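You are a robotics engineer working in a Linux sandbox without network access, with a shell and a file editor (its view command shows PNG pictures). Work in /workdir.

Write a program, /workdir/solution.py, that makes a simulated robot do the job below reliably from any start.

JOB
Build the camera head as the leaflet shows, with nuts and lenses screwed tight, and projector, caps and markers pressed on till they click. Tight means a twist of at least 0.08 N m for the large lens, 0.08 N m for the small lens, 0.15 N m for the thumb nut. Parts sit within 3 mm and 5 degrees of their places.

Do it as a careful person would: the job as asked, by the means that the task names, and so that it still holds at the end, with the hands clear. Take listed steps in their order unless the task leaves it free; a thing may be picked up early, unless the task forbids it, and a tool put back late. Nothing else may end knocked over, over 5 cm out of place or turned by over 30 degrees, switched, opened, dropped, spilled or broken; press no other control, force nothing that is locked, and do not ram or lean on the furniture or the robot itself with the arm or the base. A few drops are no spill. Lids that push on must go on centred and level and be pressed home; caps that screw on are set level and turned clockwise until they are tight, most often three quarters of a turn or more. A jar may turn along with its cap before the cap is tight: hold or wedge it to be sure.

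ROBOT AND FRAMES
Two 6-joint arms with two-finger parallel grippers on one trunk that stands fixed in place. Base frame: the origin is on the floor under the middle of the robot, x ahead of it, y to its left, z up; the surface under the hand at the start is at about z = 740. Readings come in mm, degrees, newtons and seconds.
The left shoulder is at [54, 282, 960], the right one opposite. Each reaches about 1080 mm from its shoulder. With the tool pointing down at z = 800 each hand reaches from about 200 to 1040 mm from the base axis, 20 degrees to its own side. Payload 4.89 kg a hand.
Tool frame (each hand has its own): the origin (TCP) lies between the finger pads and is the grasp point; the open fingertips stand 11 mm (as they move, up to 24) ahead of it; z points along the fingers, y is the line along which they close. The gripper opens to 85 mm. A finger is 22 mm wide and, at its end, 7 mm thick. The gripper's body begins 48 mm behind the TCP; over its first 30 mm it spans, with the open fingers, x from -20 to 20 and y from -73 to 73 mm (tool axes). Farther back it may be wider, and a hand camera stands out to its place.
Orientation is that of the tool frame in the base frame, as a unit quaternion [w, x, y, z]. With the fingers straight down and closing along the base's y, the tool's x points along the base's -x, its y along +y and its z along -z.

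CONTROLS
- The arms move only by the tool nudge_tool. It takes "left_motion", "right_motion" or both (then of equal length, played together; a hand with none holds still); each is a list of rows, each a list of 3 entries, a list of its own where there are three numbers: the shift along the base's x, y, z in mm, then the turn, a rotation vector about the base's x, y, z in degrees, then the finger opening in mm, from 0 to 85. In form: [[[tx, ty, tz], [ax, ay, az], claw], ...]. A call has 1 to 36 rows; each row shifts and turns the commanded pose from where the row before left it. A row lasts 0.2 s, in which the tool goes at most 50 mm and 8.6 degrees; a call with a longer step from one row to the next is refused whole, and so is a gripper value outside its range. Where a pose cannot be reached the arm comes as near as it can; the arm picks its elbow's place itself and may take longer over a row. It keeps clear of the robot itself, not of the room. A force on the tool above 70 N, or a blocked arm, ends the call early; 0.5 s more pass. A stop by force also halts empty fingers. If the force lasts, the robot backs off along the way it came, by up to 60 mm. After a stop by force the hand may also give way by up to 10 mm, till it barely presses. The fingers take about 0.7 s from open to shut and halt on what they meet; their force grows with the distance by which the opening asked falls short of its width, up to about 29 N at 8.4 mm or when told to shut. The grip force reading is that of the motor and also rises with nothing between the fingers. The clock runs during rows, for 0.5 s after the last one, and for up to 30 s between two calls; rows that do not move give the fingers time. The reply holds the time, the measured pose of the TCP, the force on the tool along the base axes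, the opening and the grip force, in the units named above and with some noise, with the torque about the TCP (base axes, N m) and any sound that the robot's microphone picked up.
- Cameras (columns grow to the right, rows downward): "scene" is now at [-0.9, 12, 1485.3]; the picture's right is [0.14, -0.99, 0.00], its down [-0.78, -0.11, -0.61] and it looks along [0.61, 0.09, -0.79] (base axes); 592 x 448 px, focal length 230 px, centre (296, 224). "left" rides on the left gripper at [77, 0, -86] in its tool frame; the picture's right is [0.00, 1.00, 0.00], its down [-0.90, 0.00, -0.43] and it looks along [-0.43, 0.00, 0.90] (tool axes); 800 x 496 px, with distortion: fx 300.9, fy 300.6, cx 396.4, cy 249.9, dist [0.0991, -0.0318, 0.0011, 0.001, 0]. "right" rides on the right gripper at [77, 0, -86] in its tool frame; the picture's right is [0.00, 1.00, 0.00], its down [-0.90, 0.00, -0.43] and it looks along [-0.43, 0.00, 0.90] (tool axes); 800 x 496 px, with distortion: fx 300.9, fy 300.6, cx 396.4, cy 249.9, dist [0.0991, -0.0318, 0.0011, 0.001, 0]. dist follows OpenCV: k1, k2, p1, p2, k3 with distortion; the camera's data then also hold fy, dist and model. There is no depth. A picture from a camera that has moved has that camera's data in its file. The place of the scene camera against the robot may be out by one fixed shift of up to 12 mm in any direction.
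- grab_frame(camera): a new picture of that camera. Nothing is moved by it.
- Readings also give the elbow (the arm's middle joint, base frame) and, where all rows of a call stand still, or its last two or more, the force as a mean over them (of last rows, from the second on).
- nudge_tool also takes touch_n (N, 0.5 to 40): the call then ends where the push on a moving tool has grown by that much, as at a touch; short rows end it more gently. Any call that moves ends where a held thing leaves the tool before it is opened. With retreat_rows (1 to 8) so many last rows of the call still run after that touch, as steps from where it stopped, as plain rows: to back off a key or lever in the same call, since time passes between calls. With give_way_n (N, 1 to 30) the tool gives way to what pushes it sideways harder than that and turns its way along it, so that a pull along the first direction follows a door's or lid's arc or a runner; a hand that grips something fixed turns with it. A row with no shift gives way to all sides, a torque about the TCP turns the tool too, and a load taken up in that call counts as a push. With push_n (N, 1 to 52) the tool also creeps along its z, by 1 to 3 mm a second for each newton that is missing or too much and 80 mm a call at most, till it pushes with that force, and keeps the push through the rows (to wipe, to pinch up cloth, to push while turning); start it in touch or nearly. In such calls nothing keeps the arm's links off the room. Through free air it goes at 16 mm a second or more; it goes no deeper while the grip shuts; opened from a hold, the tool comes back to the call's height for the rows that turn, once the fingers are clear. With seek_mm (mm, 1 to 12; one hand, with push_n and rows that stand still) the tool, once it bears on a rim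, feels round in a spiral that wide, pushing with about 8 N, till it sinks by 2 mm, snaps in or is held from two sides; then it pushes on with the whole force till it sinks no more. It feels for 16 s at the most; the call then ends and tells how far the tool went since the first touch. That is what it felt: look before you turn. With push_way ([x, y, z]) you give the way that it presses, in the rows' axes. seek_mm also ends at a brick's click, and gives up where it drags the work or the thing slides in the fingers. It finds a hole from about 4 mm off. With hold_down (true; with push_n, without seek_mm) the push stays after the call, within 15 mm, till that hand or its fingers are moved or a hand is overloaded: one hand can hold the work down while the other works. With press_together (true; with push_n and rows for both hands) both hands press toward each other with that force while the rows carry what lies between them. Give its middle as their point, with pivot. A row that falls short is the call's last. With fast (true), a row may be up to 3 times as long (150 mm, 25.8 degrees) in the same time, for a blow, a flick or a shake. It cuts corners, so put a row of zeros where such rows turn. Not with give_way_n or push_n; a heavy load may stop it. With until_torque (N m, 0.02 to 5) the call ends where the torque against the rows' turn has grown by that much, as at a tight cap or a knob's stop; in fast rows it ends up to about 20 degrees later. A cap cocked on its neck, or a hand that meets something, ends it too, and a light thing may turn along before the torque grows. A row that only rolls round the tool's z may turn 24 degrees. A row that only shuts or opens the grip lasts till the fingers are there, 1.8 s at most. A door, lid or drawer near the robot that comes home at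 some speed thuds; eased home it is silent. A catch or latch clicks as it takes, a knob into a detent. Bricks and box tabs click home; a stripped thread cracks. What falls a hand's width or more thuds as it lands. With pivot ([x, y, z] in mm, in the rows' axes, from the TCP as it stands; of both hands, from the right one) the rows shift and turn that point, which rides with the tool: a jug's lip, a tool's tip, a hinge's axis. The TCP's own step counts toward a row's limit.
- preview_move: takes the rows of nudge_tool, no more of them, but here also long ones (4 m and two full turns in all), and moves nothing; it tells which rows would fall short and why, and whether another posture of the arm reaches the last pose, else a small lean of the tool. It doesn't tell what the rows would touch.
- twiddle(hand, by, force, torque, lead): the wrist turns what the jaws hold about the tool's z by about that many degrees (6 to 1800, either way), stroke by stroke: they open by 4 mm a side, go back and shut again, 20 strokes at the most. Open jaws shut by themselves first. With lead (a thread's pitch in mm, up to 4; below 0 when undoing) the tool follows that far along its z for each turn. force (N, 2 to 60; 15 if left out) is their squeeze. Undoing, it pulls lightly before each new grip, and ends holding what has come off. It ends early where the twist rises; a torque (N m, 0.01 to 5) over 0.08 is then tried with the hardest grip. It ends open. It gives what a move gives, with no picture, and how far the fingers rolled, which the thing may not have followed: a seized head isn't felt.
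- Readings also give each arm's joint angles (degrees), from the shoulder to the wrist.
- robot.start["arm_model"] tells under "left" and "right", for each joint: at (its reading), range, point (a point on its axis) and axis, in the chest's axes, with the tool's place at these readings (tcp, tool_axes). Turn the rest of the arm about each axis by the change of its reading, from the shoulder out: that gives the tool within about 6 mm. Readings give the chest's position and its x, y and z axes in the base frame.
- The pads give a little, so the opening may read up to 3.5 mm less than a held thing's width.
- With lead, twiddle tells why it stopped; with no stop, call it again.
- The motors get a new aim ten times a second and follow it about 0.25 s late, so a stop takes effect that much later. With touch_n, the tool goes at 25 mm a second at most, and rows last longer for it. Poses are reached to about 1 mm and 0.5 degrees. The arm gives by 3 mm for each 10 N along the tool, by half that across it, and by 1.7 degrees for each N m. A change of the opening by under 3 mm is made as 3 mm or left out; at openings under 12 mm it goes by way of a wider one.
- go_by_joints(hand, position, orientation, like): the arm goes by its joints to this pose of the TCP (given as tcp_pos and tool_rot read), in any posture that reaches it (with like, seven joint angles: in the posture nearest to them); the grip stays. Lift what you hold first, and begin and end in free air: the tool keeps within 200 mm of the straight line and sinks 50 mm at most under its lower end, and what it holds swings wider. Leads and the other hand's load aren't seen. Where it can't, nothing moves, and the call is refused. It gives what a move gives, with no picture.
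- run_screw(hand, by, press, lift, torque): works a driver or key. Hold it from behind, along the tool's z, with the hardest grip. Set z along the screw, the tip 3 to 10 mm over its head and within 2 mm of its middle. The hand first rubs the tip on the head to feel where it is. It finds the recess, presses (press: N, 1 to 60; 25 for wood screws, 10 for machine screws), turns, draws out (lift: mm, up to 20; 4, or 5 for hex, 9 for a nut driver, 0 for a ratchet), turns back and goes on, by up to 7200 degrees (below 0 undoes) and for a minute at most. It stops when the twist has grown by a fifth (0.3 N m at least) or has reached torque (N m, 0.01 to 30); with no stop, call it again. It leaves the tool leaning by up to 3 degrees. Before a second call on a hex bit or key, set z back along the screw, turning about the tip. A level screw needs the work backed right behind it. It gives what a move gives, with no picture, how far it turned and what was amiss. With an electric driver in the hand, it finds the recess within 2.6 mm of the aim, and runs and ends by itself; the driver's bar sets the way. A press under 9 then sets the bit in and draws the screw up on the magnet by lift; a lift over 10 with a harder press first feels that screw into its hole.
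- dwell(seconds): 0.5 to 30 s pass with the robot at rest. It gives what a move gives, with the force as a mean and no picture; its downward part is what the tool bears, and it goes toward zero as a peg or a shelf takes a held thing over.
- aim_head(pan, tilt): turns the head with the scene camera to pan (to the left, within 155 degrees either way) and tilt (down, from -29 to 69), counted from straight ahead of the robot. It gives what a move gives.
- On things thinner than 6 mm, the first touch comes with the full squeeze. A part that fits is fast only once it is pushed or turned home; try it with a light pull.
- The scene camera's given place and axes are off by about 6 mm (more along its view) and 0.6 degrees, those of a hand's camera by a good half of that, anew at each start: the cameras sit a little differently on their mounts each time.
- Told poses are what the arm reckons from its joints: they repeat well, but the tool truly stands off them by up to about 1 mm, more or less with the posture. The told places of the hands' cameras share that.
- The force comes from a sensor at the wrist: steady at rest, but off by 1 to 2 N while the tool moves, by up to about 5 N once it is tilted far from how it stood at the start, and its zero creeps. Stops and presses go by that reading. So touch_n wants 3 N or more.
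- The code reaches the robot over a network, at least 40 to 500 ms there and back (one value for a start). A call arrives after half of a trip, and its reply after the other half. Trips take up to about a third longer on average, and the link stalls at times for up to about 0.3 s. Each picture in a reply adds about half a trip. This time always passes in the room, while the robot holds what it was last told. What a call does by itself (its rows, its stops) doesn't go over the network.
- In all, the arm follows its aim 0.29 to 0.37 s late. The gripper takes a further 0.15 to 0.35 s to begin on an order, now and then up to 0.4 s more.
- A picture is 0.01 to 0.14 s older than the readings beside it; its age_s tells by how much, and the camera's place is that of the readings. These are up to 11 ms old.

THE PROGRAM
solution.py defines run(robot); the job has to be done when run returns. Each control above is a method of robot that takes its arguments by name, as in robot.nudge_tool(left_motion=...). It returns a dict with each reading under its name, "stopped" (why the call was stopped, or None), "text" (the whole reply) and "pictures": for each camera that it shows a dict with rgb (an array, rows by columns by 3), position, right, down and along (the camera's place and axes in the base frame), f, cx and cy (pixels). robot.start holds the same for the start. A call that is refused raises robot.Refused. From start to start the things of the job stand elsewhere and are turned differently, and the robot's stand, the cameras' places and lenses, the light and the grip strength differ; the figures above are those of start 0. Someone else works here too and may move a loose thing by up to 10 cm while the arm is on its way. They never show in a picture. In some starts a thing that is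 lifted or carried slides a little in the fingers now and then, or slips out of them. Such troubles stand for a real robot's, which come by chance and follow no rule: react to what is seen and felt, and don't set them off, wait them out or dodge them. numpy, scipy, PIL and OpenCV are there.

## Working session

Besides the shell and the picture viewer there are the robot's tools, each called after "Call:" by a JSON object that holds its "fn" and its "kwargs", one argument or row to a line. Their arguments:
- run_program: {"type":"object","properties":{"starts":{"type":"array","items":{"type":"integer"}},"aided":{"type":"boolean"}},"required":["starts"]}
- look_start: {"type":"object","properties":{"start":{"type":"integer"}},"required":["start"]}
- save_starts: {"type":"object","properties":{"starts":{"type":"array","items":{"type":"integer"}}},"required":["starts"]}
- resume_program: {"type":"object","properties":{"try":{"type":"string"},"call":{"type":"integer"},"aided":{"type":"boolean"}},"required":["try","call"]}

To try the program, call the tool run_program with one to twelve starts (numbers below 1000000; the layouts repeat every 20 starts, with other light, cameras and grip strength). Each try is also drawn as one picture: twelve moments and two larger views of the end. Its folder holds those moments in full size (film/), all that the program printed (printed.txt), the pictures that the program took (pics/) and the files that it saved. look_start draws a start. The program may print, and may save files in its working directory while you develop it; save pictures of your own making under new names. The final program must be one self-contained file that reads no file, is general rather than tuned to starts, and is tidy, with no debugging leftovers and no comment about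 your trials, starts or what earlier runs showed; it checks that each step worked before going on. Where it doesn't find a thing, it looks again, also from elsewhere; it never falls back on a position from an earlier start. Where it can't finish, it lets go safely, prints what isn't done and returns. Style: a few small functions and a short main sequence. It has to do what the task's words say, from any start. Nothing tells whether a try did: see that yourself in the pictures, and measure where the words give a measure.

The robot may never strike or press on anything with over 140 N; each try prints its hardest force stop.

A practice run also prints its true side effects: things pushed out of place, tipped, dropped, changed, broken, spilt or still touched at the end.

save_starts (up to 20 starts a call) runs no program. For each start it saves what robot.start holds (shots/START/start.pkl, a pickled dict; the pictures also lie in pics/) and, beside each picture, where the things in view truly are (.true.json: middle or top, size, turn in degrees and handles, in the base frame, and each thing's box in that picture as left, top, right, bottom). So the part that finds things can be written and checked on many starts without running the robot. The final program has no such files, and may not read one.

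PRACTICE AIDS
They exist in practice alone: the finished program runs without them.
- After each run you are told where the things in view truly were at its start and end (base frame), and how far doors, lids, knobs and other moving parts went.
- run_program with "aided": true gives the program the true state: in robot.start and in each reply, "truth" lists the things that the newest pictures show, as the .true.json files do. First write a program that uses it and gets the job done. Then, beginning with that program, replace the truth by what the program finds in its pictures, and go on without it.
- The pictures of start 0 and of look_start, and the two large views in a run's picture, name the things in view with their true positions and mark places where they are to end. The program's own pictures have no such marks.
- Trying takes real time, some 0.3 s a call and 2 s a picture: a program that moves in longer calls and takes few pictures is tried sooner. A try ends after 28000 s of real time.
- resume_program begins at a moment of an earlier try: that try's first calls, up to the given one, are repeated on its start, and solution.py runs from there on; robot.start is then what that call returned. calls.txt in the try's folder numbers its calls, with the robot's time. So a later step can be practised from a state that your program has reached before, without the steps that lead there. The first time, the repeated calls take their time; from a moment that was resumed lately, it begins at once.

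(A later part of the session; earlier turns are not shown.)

Call:
{"fn": "run_program", "kwargs": {
  "starts": [0,15,9],
  "aided": true
}}

```text
start 0: the program ran to its end; ended at 474 s after 215 calls; force stops 0; side effects: none; picture: runs/018_start0/film.png
truly, at the start (base frame, mm): camera head frame middle [624.0, 75.0, 767.0], turned -89.0 degrees; blue camera middle [534.0, 290.0, 768.0], turned 25.0 degrees; red camera middle [725.0, 39.0, 760.0], turned 8.0 degrees; clamp plate middle [658.0, -230.0, 761.0], turned -90.0 degrees; large lens middle [782.0, 378.0, 760.0], turned 97.0 degrees; large lens cap middle [643.0, 489.0, 745.0], turned 121.0 degrees; small lens middle [459.0, 108.0, 756.0], turned 133.0 degrees; small lens cap middle [761.0, 181.0, 745.0], turned -139.0 degrees; dot projector middle [708.0, 357.0, 758.0], turned -170.0 degrees; thumb nut middle [801.0, -114.0, 747.0], turned 70.0 degrees; thumb nut middle [362.0, 52.0, 747.0], turned -23.0 degrees; tracking marker middle [523.0, 59.0, 748.0], turned 53.0 degrees; tracking marker middle [740.0, -17.0, 748.0], turned 120.0 degrees; tracking marker middle [524.0, 6.0, 748.0], turned 47.0 degrees; parts board middle [630.0, 335.0, 746.0], turned -90.0 degrees; parts board middle [596.0, -231.0, 748.0], turned -90.0 degrees
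truly, at the end (base frame, mm): camera head frame middle [623.0, 74.0, 767.0], turned -89.0 degrees; blue camera middle [623.0, 128.0, 770.0], turned 0.0 degrees; red camera middle [624.0, 20.0, 770.0], turned 1.0 degrees; clamp plate middle [623.0, 74.0, 784.0], turned -89.0 degrees; large lens middle [782.0, 378.0, 760.0], turned 97.0 degrees; large lens cap middle [643.0, 489.0, 745.0], turned 121.0 degrees; small lens middle [459.0, 108.0, 756.0], turned 133.0 degrees; small lens cap middle [761.0, 181.0, 745.0], turned -139.0 degrees; dot projector middle [623.0, 74.0, 770.0], turned -141.0 degrees; thumb nut middle [801.0, -114.0, 747.0], turned 70.0 degrees; thumb nut middle [362.0, 52.0, 747.0], turned -23.0 degrees; tracking marker middle [523.0, 59.0, 748.0], turned 53.0 degrees; tracking marker middle [740.0, -17.0, 748.0], turned 120.0 degrees; tracking marker middle [524.0, 6.0, 748.0], turned 47.0 degrees
[93] the dot projector has moved; looking again
[174] the frame is not where it was; looking again
[212] the clamp plate is not where it was; looking again
[215] not done: clamp plate, thumb nut, thumb nut, large lens, small lens, large lens cap, small lens cap, tracking marker, tracking marker, tracking marker
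[215] END calls 215 pics 81 t 474 cpu 272

start 15: the program ran to its end; ended at 506 s after 239 calls; force stops 0; side effects: none; picture: runs/018_start15/film.png
truly, at the start (base frame, mm): camera head frame middle [672.0, 31.0, 767.0], turned -87.0 degrees; blue camera middle [871.0, 340.0, 754.0], turned 0.0 degrees; red camera middle [479.0, 206.0, 760.0], turned -162.0 degrees; clamp plate middle [742.0, -245.0, 761.0], turned -90.0 degrees; large lens middle [794.0, 372.0, 768.0], turned 169.0 degrees; large lens cap middle [657.0, 377.0, 753.0], turned -126.0 degrees; small lens middle [775.0, -64.0, 756.0], turned -178.0 degrees; small lens cap middle [574.0, 114.0, 745.0], turned 90.0 degrees; dot projector middle [576.0, 16.0, 750.0], turned -101.0 degrees; thumb nut middle [762.0, 104.0, 747.0], turned 3.0 degrees; thumb nut middle [665.0, -435.0, 747.0], turned 106.0 degrees; tracking marker middle [661.0, -199.0, 756.0], turned -109.0 degrees; tracking marker middle [832.0, -237.0, 748.0], turned -16.0 degrees; tracking marker middle [541.0, -87.0, 748.0], turned 88.0 degrees; parts board middle [680.0, -245.0, 748.0], turned -90.0 degrees; parts board middle [722.0, 319.0, 746.0], turned -95.0 degrees
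truly, at the end (base frame, mm): camera head frame middle [670.0, 30.0, 767.0], turned -88.0 degrees; blue camera middle [668.0, 84.0, 770.0], turned 92.0 degrees; red camera middle [673.0, -24.0, 770.0], turned -178.0 degrees; clamp plate middle [550.0, 1.0, 744.0], turned 120.0 degrees; large lens middle [794.0, 372.0, 768.0], turned 169.0 degrees; large lens cap middle [657.0, 377.0, 753.0], turned -126.0 degrees; small lens middle [775.0, -64.0, 756.0], turned -178.0 degrees; small lens cap middle [574.0, 114.0, 745.0], turned 90.0 degrees; dot projector middle [670.0, 30.0, 770.0], turned -24.0 degrees; thumb nut middle [762.0, 104.0, 747.0], turned 3.0 degrees; thumb nut middle [665.0, -435.0, 747.0], turned 106.0 degrees; tracking marker middle [661.0, -199.0, 756.0], turned -110.0 degrees; tracking marker middle [832.0, -237.0, 748.0], turned -16.0 degrees; tracking marker middle [541.0, -87.0, 748.0], turned 88.0 degrees
[169] the frame is not where it was; looking again
[207] the clamp plate is out of reach; looking again
[237] the clamp plate is out of reach; looking again
[239] not done: clamp plate, thumb nut, thumb nut, large lens, small lens, large lens cap, small lens cap, tracking marker, tracking marker, tracking marker
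[239] END calls 239 pics 85 t 506 cpu 260

start 9: the program ran to its end; ended at 452 s after 212 calls; force stops 0; side effects: none; picture: runs/018_start9/film.png
truly, at the start (base frame, mm): camera head frame middle [684.0, 3.0, 767.0], turned -3.0 degrees; blue camera middle [636.0, 288.0, 768.0], turned 82.0 degrees; red camera middle [640.0, 113.0, 760.0], turned 36.0 degrees; clamp plate middle [742.0, -245.0, 761.0], turned -90.0 degrees; large lens middle [482.0, 118.0, 760.0], turned 32.0 degrees; large lens cap middle [531.0, 310.0, 753.0], turned -124.0 degrees; small lens middle [720.0, 162.0, 756.0], turned -169.0 degrees; small lens cap middle [775.0, 374.0, 745.0], turned 168.0 degrees; dot projector middle [471.0, 50.0, 750.0], turned -143.0 degrees; thumb nut middle [683.0, -78.0, 747.0], turned 99.0 degrees; thumb nut middle [517.0, -119.0, 747.0], turned -81.0 degrees; tracking marker middle [845.0, -216.0, 748.0], turned 75.0 degrees; tracking marker middle [592.0, -456.0, 748.0], turned 47.0 degrees; tracking marker middle [776.0, -86.0, 748.0], turned 58.0 degrees; parts board middle [680.0, -245.0, 748.0], turned -90.0 degrees; parts board middle [566.0, 313.0, 746.0], turned -98.0 degrees
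truly, at the end (base frame, mm): camera head frame middle [684.0, 3.0, 767.0], turned -3.0 degrees; blue camera middle [630.0, 5.0, 770.0], turned -3.0 degrees; red camera middle [738.0, 0.0, 770.0], turned -3.0 degrees; clamp plate middle [687.0, 4.0, 799.0], turned 177.0 degrees; large lens middle [482.0, 118.0, 760.0], turned 32.0 degrees; large lens cap middle [531.0, 310.0, 753.0], turned -124.0 degrees; small lens middle [720.0, 162.0, 756.0], turned -169.0 degrees; small lens cap middle [775.0, 374.0, 745.0], turned 168.0 degrees; dot projector middle [684.0, 3.0, 770.0], turned 175.0 degrees; thumb nut middle [683.0, -78.0, 747.0], turned 99.0 degrees; thumb nut middle [517.0, -119.0, 747.0], turned -81.0 degrees; tracking marker middle [845.0, -216.0, 748.0], turned 75.0 degrees; tracking marker middle [592.0, -456.0, 748.0], turned 47.0 degrees; tracking marker middle [776.0, -86.0, 748.0], turned 58.0 degrees; parts board middle [566.0, 313.0, 746.0], turned -98.0 degrees
[137] the frame is not where it was; looking again
[174] the clamp plate is not where it was; looking again
[209] the clamp plate is not where it was; looking again
[212] not done: clamp plate, thumb nut, thumb nut, large lens, small lens, large lens cap, small lens cap, tracking marker, tracking marker, tracking marker
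[212] END calls 212 pics 80 t 452 cpu 257
```

```bash
cd /workdir; ls; wc src/*.py dev/log.py
```

```text
dev
layouts.txt
pics
runs
shots
solution.py
src
start0
view
  190   932  6977 src/a_geometry.py
   65   640  4270 src/b_things.py
  134   961  7409 src/c_view.py
  119   713  5945 src/d_hand.py
  229  1553 11834 src/e_search.py
  157  1055  8781 src/f_bench.py
  149  1060  8090 src/g_plan.py
  258  1174 10459 src/h_job.py
   70   400  4959 dev/log.py
 1371  8488 68724 total
```

```bash
cd /workdir; cat src/a_geometry.py src/b_things.py src/c_view.py
```

```text
"""Builds the camera head: cameras, projector, clamp plate, thumb nuts, lenses, caps, markers.

Things are found by fitting the edges of their known shapes to the hand cameras' pictures.
Lengths are in mm and angles in degrees, in the base frame unless said otherwise.
"""
from collections import namedtuple

import cv2
import numpy as np
from scipy import ndimage
from scipy.spatial import Delaunay
from scipy.spatial.transform import Rotation

TABLE, BOARD_TOP, FRAME_TOP = 740.0, 748.0, 762.0
X, Y, Z = np.eye(3)


class Trouble(Exception):
    """A step did not work out."""


# ---------------------------------------------------------------- poses and shapes

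def turn(rotvec):
    return Rotation.from_rotvec(rotvec, degrees=True).as_matrix()


def rotvec_of(rot):
    return Rotation.from_matrix(rot).as_rotvec(degrees=True)


def unit(v):
    return v / (np.linalg.norm(v, axis=-1, keepdims=True) + 1e-12)


def heading(v):
    return np.degrees(np.arctan2(v[1], v[0]))


def angle_between(a, b):
    return np.degrees(np.arccos(np.clip(unit(a) @ unit(b), -1, 1)))


def wrap(angle, period=360):
    return (angle + period / 2) % period - period / 2


def toward(angle):
    return np.array([np.cos(np.radians(angle)), np.sin(np.radians(angle)), 0 * angle])


def aligning(a, b):
    """The smallest turn that takes direction a to direction b."""
    return turn(unit(np.cross(a, b)) * angle_between(a, b))


def grid_of(*values):
    return np.stack(np.meshgrid(*values), -1).reshape(-1, len(values))


class Pose:
    """A rigid placement; `a * b` chains two, and calling one maps points."""

    def __init__(self, pos=(0, 0, 0), rot=np.eye(3)):
        self.pos, self.rot = np.array(pos, float), np.array(rot, float)

    def __call__(self, points):
        return np.asarray(points, float) @ self.rot.T + self.pos

    def __mul__(self, other):
        return Pose(self(other.pos), self.rot @ other.rot)

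    def inverse(self):
        return Pose(-self.pos @ self.rot, self.rot.T)

    def shifted(self, by):
        return Pose(self.pos + by, self.rot)

    def turned(self, rot, about):
        return Pose(about + rot @ (self.pos - about), rot @ self.rot)

    @property
    def axis(self):
        return self.rot[:, 2]


def drum(diameter, z0, z1, x=0, y=0):
    return 'drum', np.array([x, y, (z0 + z1) / 2]), np.array([diameter, diameter, z1 - z0]) / 2


def block(length, width, z0, z1, x=0, y=0):
    return 'block', np.array([x, y, (z0 + z1) / 2]), np.array([length, width, z1 - z0]) / 2


def ball(diameter, z):
    return 'ball', np.array([0, 0, z]), np.full(3, diameter / 2)


def line(a, b, spacing):
    """Rows of point and tangent along a straight edge."""
    count = max(2, round(np.linalg.norm(b - a) / spacing))
    points = a + (b - a) * (np.arange(count)[:, None] + 0.75) / (count + 0.5)
    return np.hstack([points, np.tile(unit(b - a), (count, 1))])


def circle(centre, radius, spacing, u=X, v=Y):
    """Rows of point and tangent round a circular edge."""
    a = np.linspace(0, 2 * np.pi, 4 * max(2, round(1.6 * radius / spacing)), endpoint=False)[:, None]
    return np.hstack([centre + radius * (np.cos(a) * u + np.sin(a) * v), np.cos(a) * v - np.sin(a) * u])


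class Shape:
    """A union of drums, blocks and balls. Those of no height are lines on the surface."""

    def __init__(self, *pieces, spacing=2.5):
        self.pieces, self.spacing = pieces, spacing
        self.solids = [piece for piece in pieces if piece[2][2] > 0]
        self.creases = np.vstack([edge for piece in pieces for edge in self.creases_of(*piece)])
        self.height = max(mid[2] + half[2] for _, mid, half in pieces)
        self.middle = self.height / 2 * Z
        self.skin = np.vstack([self.creases[:, :3]] + [
            mid + half * unit(grid_of(*[np.linspace(-1, 1, 4)] * 3)) for kind, mid, half in pieces if kind == 'ball'])
        self.extent = np.linalg.norm(self.skin - self.middle, axis=1).max()

    def creases_of(self, kind, mid, half):
        spacing = min(self.spacing, 2.5) if half[0] < 20 else self.spacing
        corners = half * [[1, 1, 0], [-1, 1, 0], [-1, -1, 0], [1, -1, 0]]
        for level in {-half[2], half[2]}:
            if kind == 'drum':
                yield circle(mid + level * Z, half[0], spacing)
            elif kind == 'block':
                yield from (line(*(mid + level * Z + corners[[i - 1, i]]), spacing) for i in range(4))
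        if kind == 'block' and half[2] > 0:
            yield from (line(mid + c - half * Z, mid + c + half * Z, spacing) for c in corners)

    def outlines_of(self, kind, mid, half, eye):
        ray = (eye - mid) * ([1, 1, 0] if kind == 'drum' else 1)
        sine = half[0] / max(np.linalg.norm(ray), 1e-6)
        if kind == 'block' or sine >= 1 or half[2] < 1.5:
            return
        side = unit(np.cross(ray, Z + 1e-6 * X))
        mid, reach = mid + half[0] * sine * unit(ray), half[0] * np.sqrt(1 - sine ** 2)
        if kind == 'ball':
            yield circle(mid, reach, 2, side, np.cross(unit(ray), side))
        else:
            for foot in (mid + reach * side, mid - reach * side):
                yield line(foot - half * Z, foot + half * Z, 2)

    def edges(self, eye):
        """Points and tangents of the edges that show from `eye`, in the shape's own frame."""
        rows = np.vstack([self.creases] + [e for solid in self.solids for e in self.outlines_of(*solid, eye)])
        steps = np.array([0.6, 1.5, 3, 5, 8, 12, 17, 23, 30, 38, 47])[:, None, None]
        shown = self.distance(rows[:, :3] + steps * unit(eye - rows[:, :3])).min(axis=0) > -0.05
        return rows[shown, :3], rows[shown, 3:]

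    def distance(self, points):
        """Signed distance of points from the surface."""
        nearest = np.inf
        for kind, mid, half in self.solids:
            x, y, z = np.moveaxis(np.abs(points - mid), -1, 0)
            if kind == 'ball':
                over = [np.sqrt(x * x + y * y + z * z) - half[0]]
            elif kind == 'drum':
                over = [np.hypot(x, y) - half[0], z - half[2]]
            else:
                over = [x - half[0], y - half[1], z - half[2]]
            deepest = np.max(over, axis=0)
            outside = np.sqrt(sum(np.maximum(o, 0) ** 2 for o in over))
            nearest = np.minimum(nearest, np.where(deepest > 0, outside, deepest))
        return nearest

    def resting(self, rot, spot):
        """The pose with this orientation in which the shape rests with its middle over the spot."""
        return Pose(spot - (rot @ self.middle) * [1, 1, 0] - (self.skin @ rot[2]).min() * Z, rot)


class Thing:
    def __init__(self, shape, pose, kind=None):
        self.shape, self.pose, self.kind = shape, pose, kind

    @property
    def tilt(self):
        return angle_between(self.pose.axis, Z)

    @property
    def middle(self):
        return self.pose(self.shape.middle)

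    def distance(self, points):
        return self.shape.distance(self.pose.inverse()(points))


# ---------------------------------------------------------------- the things of the job

PINS = [(-80, 35), (26, 35), (80, -35)]
FRAME = Shape(block(240, 87.6, -22, 0), drum(21, 0, 0), *[drum(4.8, 0, 9.4, x, y) for x, y in PINS], *[
    piece for s in (-1, 1) for piece in (block(30.2, 30.2, 0, 0, 53.9 * s), block(31.9, 13.9, 0, 0, 50 * s, -34),
                                         drum(13.9, 0, 18, 104 * s), drum(4.9, 18, 32, 104 * s))], spacing=6)
BOARDS = [Shape(block(240, 200, -8, 0), block(8, 44, 0, 9, -76, 62), block(8, 44, 0, 9, 76, 62), spacing=8),
          Shape(block(200, 200, -8, 0), block(190, 6, 0, 4, 0, 96), spacing=8)]
LEAFLET, LEAFLET_LEAN = Shape(block(424, 310, -160, 0, 0, 153), spacing=50), turn(60 * X)
LEAFLET_LINES = np.vstack([line(LEAFLET_LEAN @ [a, up, 0], LEAFLET_LEAN @ [b, up, 0], 6) for a, b, up in (
    (-210, 210, 0), (9, 195, 13), (20, 185, 31), (20, 185, 68), (9, 195, 80), (-201, 201, 97))])


def camera_shape(bore):
    return Shape(block(29, 29, 0, 29.3), drum(28.3, 29.3, 41), drum(bore, 41, 41))


def lens_shape(thread, barrel, height, glass):
    return Shape(drum(thread, 0, 5), drum(barrel, 5, height - 10), drum(barrel, height - 15.7, height - 15.7),
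                 drum(barrel - 2.2, height - 11, height - 0.6), drum(glass, height, height))


def cap_shape(diameter):
    return Shape(drum(diameter, 0, 10.4), drum(diameter - 5.5, 0, 0), spacing=2)


class Kind:
    """One kind of part. Its shape stands on its foot, and heights are counted from there.

    colours: heights, and there the bounds of log(red / green), log(blue / green) and brightness against the table;
    hold: its width between the fingers, the height where they take it, and where their tips end coming from above;
    seats: the places of its foot on the frame;
    entry: how far over its seat it first bears when it misses, and when it is well centred;
    period: the turn after which it fits again, 0 if it is round; lying: its tilt when it has fallen over;
    clicks: it is pressed home; torque: it is screwed home.
    """

    def __init__(self, name, shape, colours, hold, seats, entry, period=0, lying=90, clicks=False, torque=0):
        self.name, self.shape, self.colours, self.seats = name, shape, colours, np.array(seats, float)
        (self.width, self.waist, self.tips), (self.rim, self.sunk) = hold, entry
        self.period, self.lying, self.clicks, self.torque = period, lying, clicks, torque


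BLUE, RED, BRASS = (-2, -0.03, 0.15, 2, 0.1, 2), (0.3, 3, -0.4, 0.4, 0.1, 2), (-0.1, 0.5, -2, -0.35, 0.15, 1.6)
WOOD, BLACK, GREY = (0.05, 0.35, -0.6, -0.1, 0.4, 1.3), (-0.9, 0.7, -0.5, 1, 0, 0.6), (-0.3, 0.25, -0.3, 0.35)
PLATE = Kind('clamp plate', Shape(block(227.7, 45.8, 0, 8), drum(21.5, 8, 8), *[
    drum(d, 8, 8, x * s) for s in (-1, 1) for d, x in ((30.1, 54), (5.8, 104))], spacing=5),
    [(4, GREY + (0, 0.55))], (46, 5, 0), [(0, 0, 18)], (15, 0), period=180)
PROJECTOR = Kind('dot projector', Shape(drum(20.1, 1, 39), drum(18.2, 0, 40)),
                 [(20, BRASS)], (20, 27, 20), [(0, 0, -12)], (12, 3), clicks=True)
KINDS = [
    Kind('blue camera', camera_shape(25.7), [(12, BLUE)], (29, 22, 16), [(-54, 0, -12)], (12, 0), period=90),
    Kind('red camera', camera_shape(17.2), [(12, RED)], (29, 22, 16), [(54, 0, -12)], (12, 0), period=90),
    PROJECTOR,
    PLATE,
    Kind('thumb nut', Shape(drum(14, 0, 3.5), drum(21.4, 3.5, 14), drum(5.3, 14, 14), drum(5.3, 0, 0), spacing=1.8),
         [(10, GREY + (0.1, 3))], (21.4, 8.7, 3), [(-104, 0, 26), (104, 0, 26)], (7, 5), torque=0.15),
    Kind('large lens', lens_shape(25.4, 34.4, 40, 25.3), [(12, BLACK)], (34, 22, 15), [(-54, 0, 25)], (4, 3), torque=0.08),
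    Kind('small lens', lens_shape(16.4, 28.3, 32, 19), [(12, BLACK)], (28, 16, 10), [(54, 0, 25)], (4, 3), torque=0.08),
    Kind('large lens cap', cap_shape(38.3), [(7, GREY + (0.25, 1.3))], (38, 6, 2), [(-54, 0, 58)], (7, 1.5), clicks=True),
    Kind('small lens cap', cap_shape(32.3), [(7, GREY + (0.25, 1.3))], (32, 6, 2), [(54, 0, 50)], (7, 1.5), clicks=True),
    Kind('tracking marker', Shape(drum(12.8, 0, 14), drum(5.7, 13, 27), ball(19.1, 35.4)),
         [(7, BLACK), (35, GREY + (0.4, 2))], (19, 35.4, 27.5), [(x, y, 0) for x, y in PINS], (10, 3), lying=85, clicks=True)]


# ---------------------------------------------------------------- pictures and edge fitting

def fingertip(opening):
    """How far the fingertips stand ahead of the TCP."""
    return np.interp(opening, [0, 22, 40, 60, 75, 85], [23.9, 23.8, 22.6, 19.0, 14.7, 10.8])


def told_place(picture):
    axes = np.array([picture['right'], picture['down'], picture['along']], float).T
    return Pose(picture['position'], Rotation.from_matrix(axes).as_matrix())


class View:
    """A hand camera's picture. The hand's `mount` corrects the camera's told place."""

    def __init__(self, picture, hand, leaflet=None):
        self.hand, self.told, self.opening = hand, told_place(picture), hand.opening
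        self.tool, self.leaflet = self.told * hand.bracket.inverse(), leaflet
        self.focal = np.array([picture['f'], picture['fy']])
        self.centre = np.array([picture['cx'], picture['cy']])
        self.dist = picture['dist']
        self.image = cv2.GaussianBlur(picture['rgb'].astype(np.float32), (0, 0), 0.7)
        self.energy, self.size = edge_energy(self.image, 0.8), np.array(self.image.shape[1::-1])

    @property
    def camera(self):
        return self.told * self.hand.mount

    def project(self, points):
        x, y, z = np.moveaxis(self.camera.inverse()(points), -1, 0)
        x, y = (np.clip(v / np.maximum(z, 1), -1.6, 1.6) for v in (x, y))
        k1, k2, p1, p2, k3 = self.dist
        rr = x * x + y * y
        gain = 1 + rr * (k1 + rr * (k2 + rr * k3)) + 2 * (p1 * y + p2 * x)
        return np.stack([x * gain + p2 * rr, y * gain + p1 * rr], -1) * self.focal + self.centre

    def shows(self, points):
        """Which points lie in the picture and are not behind the gripper or the leaflet."""
        to_tool = self.tool.inverse()
        eye = to_tool(self.camera.pos)
        ray = to_tool(points) - eye
        share = np.minimum(1, (fingertip(self.opening) + 2 - eye[2]) / np.maximum(ray[..., 2], 1e-3))
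        x, y = eye[0] + share * ray[..., 0], eye[1] + share * ray[..., 1]
        clear = (x > 15) | (np.abs(y) < self.opening / 2 + 1) & (ray[..., 0] > -1.45 * ray[..., 2])
        if self.leaflet:
            eye, end = (self.leaflet.pose.inverse()(p) for p in (self.camera.pos, points))
            crossing = eye + (end - eye) * eye[2] / np.maximum(eye[2] - end[..., 2:], 1e-3)
            clear &= (end[..., 2] > 0) | (LEAFLET.distance(crossing) > 5)
        pixels = self.project(points)
        return clear & np.all((pixels > 4) & (pixels < self.size - 5), axis=-1) & (ray[..., 2] > 0)

    def read(self, pixels, image=None):
        pixels = pixels.astype(np.float32)
        return cv2.remap(self.image if image is None else image, pixels[..., 0], pixels[..., 1],
                         cv2.INTER_LINEAR, borderMode=cv2.BORDER_REPLICATE)

    def edges(self, shape, pose, others=()):
        """The visible edge points of a placed shape, their pixels and their normals in the picture."""
        eye = self.camera.pos
        points, tangents = shape.edges(pose.inverse()(eye))
        points, tangents = pose(points), tangents @ pose.rot.T
        shown = self.shows(points)
        for other in others:
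            path = points + np.arange(2, 140, 5)[:, None, None] * unit(eye - points)
            shown &= other.distance(path).min(axis=0) > 1
        points, tangents = points[shown], tangents[shown]
        pixels = self.project(points)
        along = unit(self.project(points + 0.2 * tangents) - pixels)
        return points, pixels, along[:, ::-1] * [-1, 1]

    def nearest_edge(self, pixels, normals, reach):
        """How far along each normal the likeliest edge in the picture lies, and how clear it is (0 to 1)."""
        offsets = np.arange(-reach - 1.5, reach + 1.6, 0.5)
        grid = pixels[:, None] + offsets[:, None] * normals[:, None]
        along = (normals[:, ::-1] * [1, -1])[:, None]
        before, middle, after = (self.read(grid + k * along) for k in (-1, 0, 1))
        profile = (before + middle + after) / 3
        slope = np.linalg.norm(profile[:, 2:] - profile[:, :-2], axis=2)
        crosswise = np.linalg.norm(after - before, axis=2)[:, 2:-2] / 2
        low, top, high, offsets = slope[:, :-2], slope[:, 1:-1], slope[:, 2:], offsets[2:-2]
        clarity = top ** 2 / (top ** 2 + 4 * crosswise ** 2 + 30) * ((top >= low) & (top > high))
        best = (clarity * top ** 0.3 * np.exp(-0.5 * (offsets / reach) ** 2)).argmax(axis=1)
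        low, top, high, clarity = (a[np.arange(len(best)), best] for a in (low, top, high, clarity))
        return offsets[best] + np.clip(0.25 * (low - high) / np.minimum(low - 2 * top + high, -1e-6), -0.3, 0.3), clarity


Match = namedtuple('Match', 'pose quality evidence')


def edge_terms(view, shape, pose, others, reach):
    """For each visible edge point: itself, its pull per mm of shift, its miss in pixels and its clarity."""
    points, pixels, normals = view.edges(shape, pose, others)
    if len(points) == 0:
        return points, points, np.zeros(0), np.zeros(0)
    pull = np.stack([((view.project(points + 0.1 * e) - pixels) * normals).sum(1) / 0.1 for e in np.eye(3)], 1)
    return (points, pull) + view.nearest_edge(pixels, normals, reach)


def fit(shape, pose, views, spread, reaches=(6, 4, 3, 2, 1.5), others=(), axes=np.eye(3), calibrate=()):
    """Moves a shape onto the edges in the views; tells its pose, and what share and how many of its edges match.

    `spread` is the doubt about the given pose: three shifts and three turns, along `axes`.
    The camera mounts of the hands in `calibrate` are corrected as well.
    """
    doubt = np.array(list(spread) + [3, 3, 6, 0.4, 0.4, 0.4] * len(calibrate), float)
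    moved = np.zeros(len(doubt))
    for reach in reaches:
        middle = pose(shape.middle)
        rows, misses, weights, facing = [], [], [], []
        for view in views:
            points, pull, miss, clarity = edge_terms(view, shape, pose, others, reach)
            camera = view.camera
            by_mount = -np.hstack([pull @ camera.rot, np.radians(np.cross(points - camera.pos, pull)) @ camera.rot])
            rows.append(np.hstack([pull @ axes, np.radians(np.cross(points - middle, pull)) @ axes]
                                  + [by_mount * (hand is view.hand) for hand in calibrate]))
            misses.append(miss)
            weights.append(clarity)
            facing.append(unit(pull[:, :2] + 0.3 * pull[:, 2:]))
        rows, misses, weights = np.vstack(rows), np.concatenate(misses), np.concatenate(weights)
        step = np.zeros(len(doubt))
        for scale in (reach, reach / 2, reach / 3, reach / 3):
            weight = 0.5 * weights / (1 + ((misses - rows @ step) / scale) ** 2) ** 2
            step = np.linalg.solve(rows.T * weight @ rows + np.diag(doubt ** -2),
                                   rows.T @ (weight * misses) - moved / doubt ** 2)
        moved += step
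        pose = pose.turned(turn(axes @ step[3:6]), middle).shifted(axes @ step[:3])
        for hand, change in zip(calibrate, step[6:].reshape(-1, 6)):
            hand.mount = hand.mount * Pose(change[:3], turn(change[3:]))
    matched = weights * np.exp(-((misses - rows @ step) / 1.2) ** 2)
    sides = np.abs(np.vstack(facing) @ toward(np.arange(0, 180, 22.5))[:2]) ** 6
    quality = (matched @ sides / (sides.sum(axis=0) + 4)).min()
    return Match(pose, quality, (quality - 0.1) * len(matched) / len(views))
```

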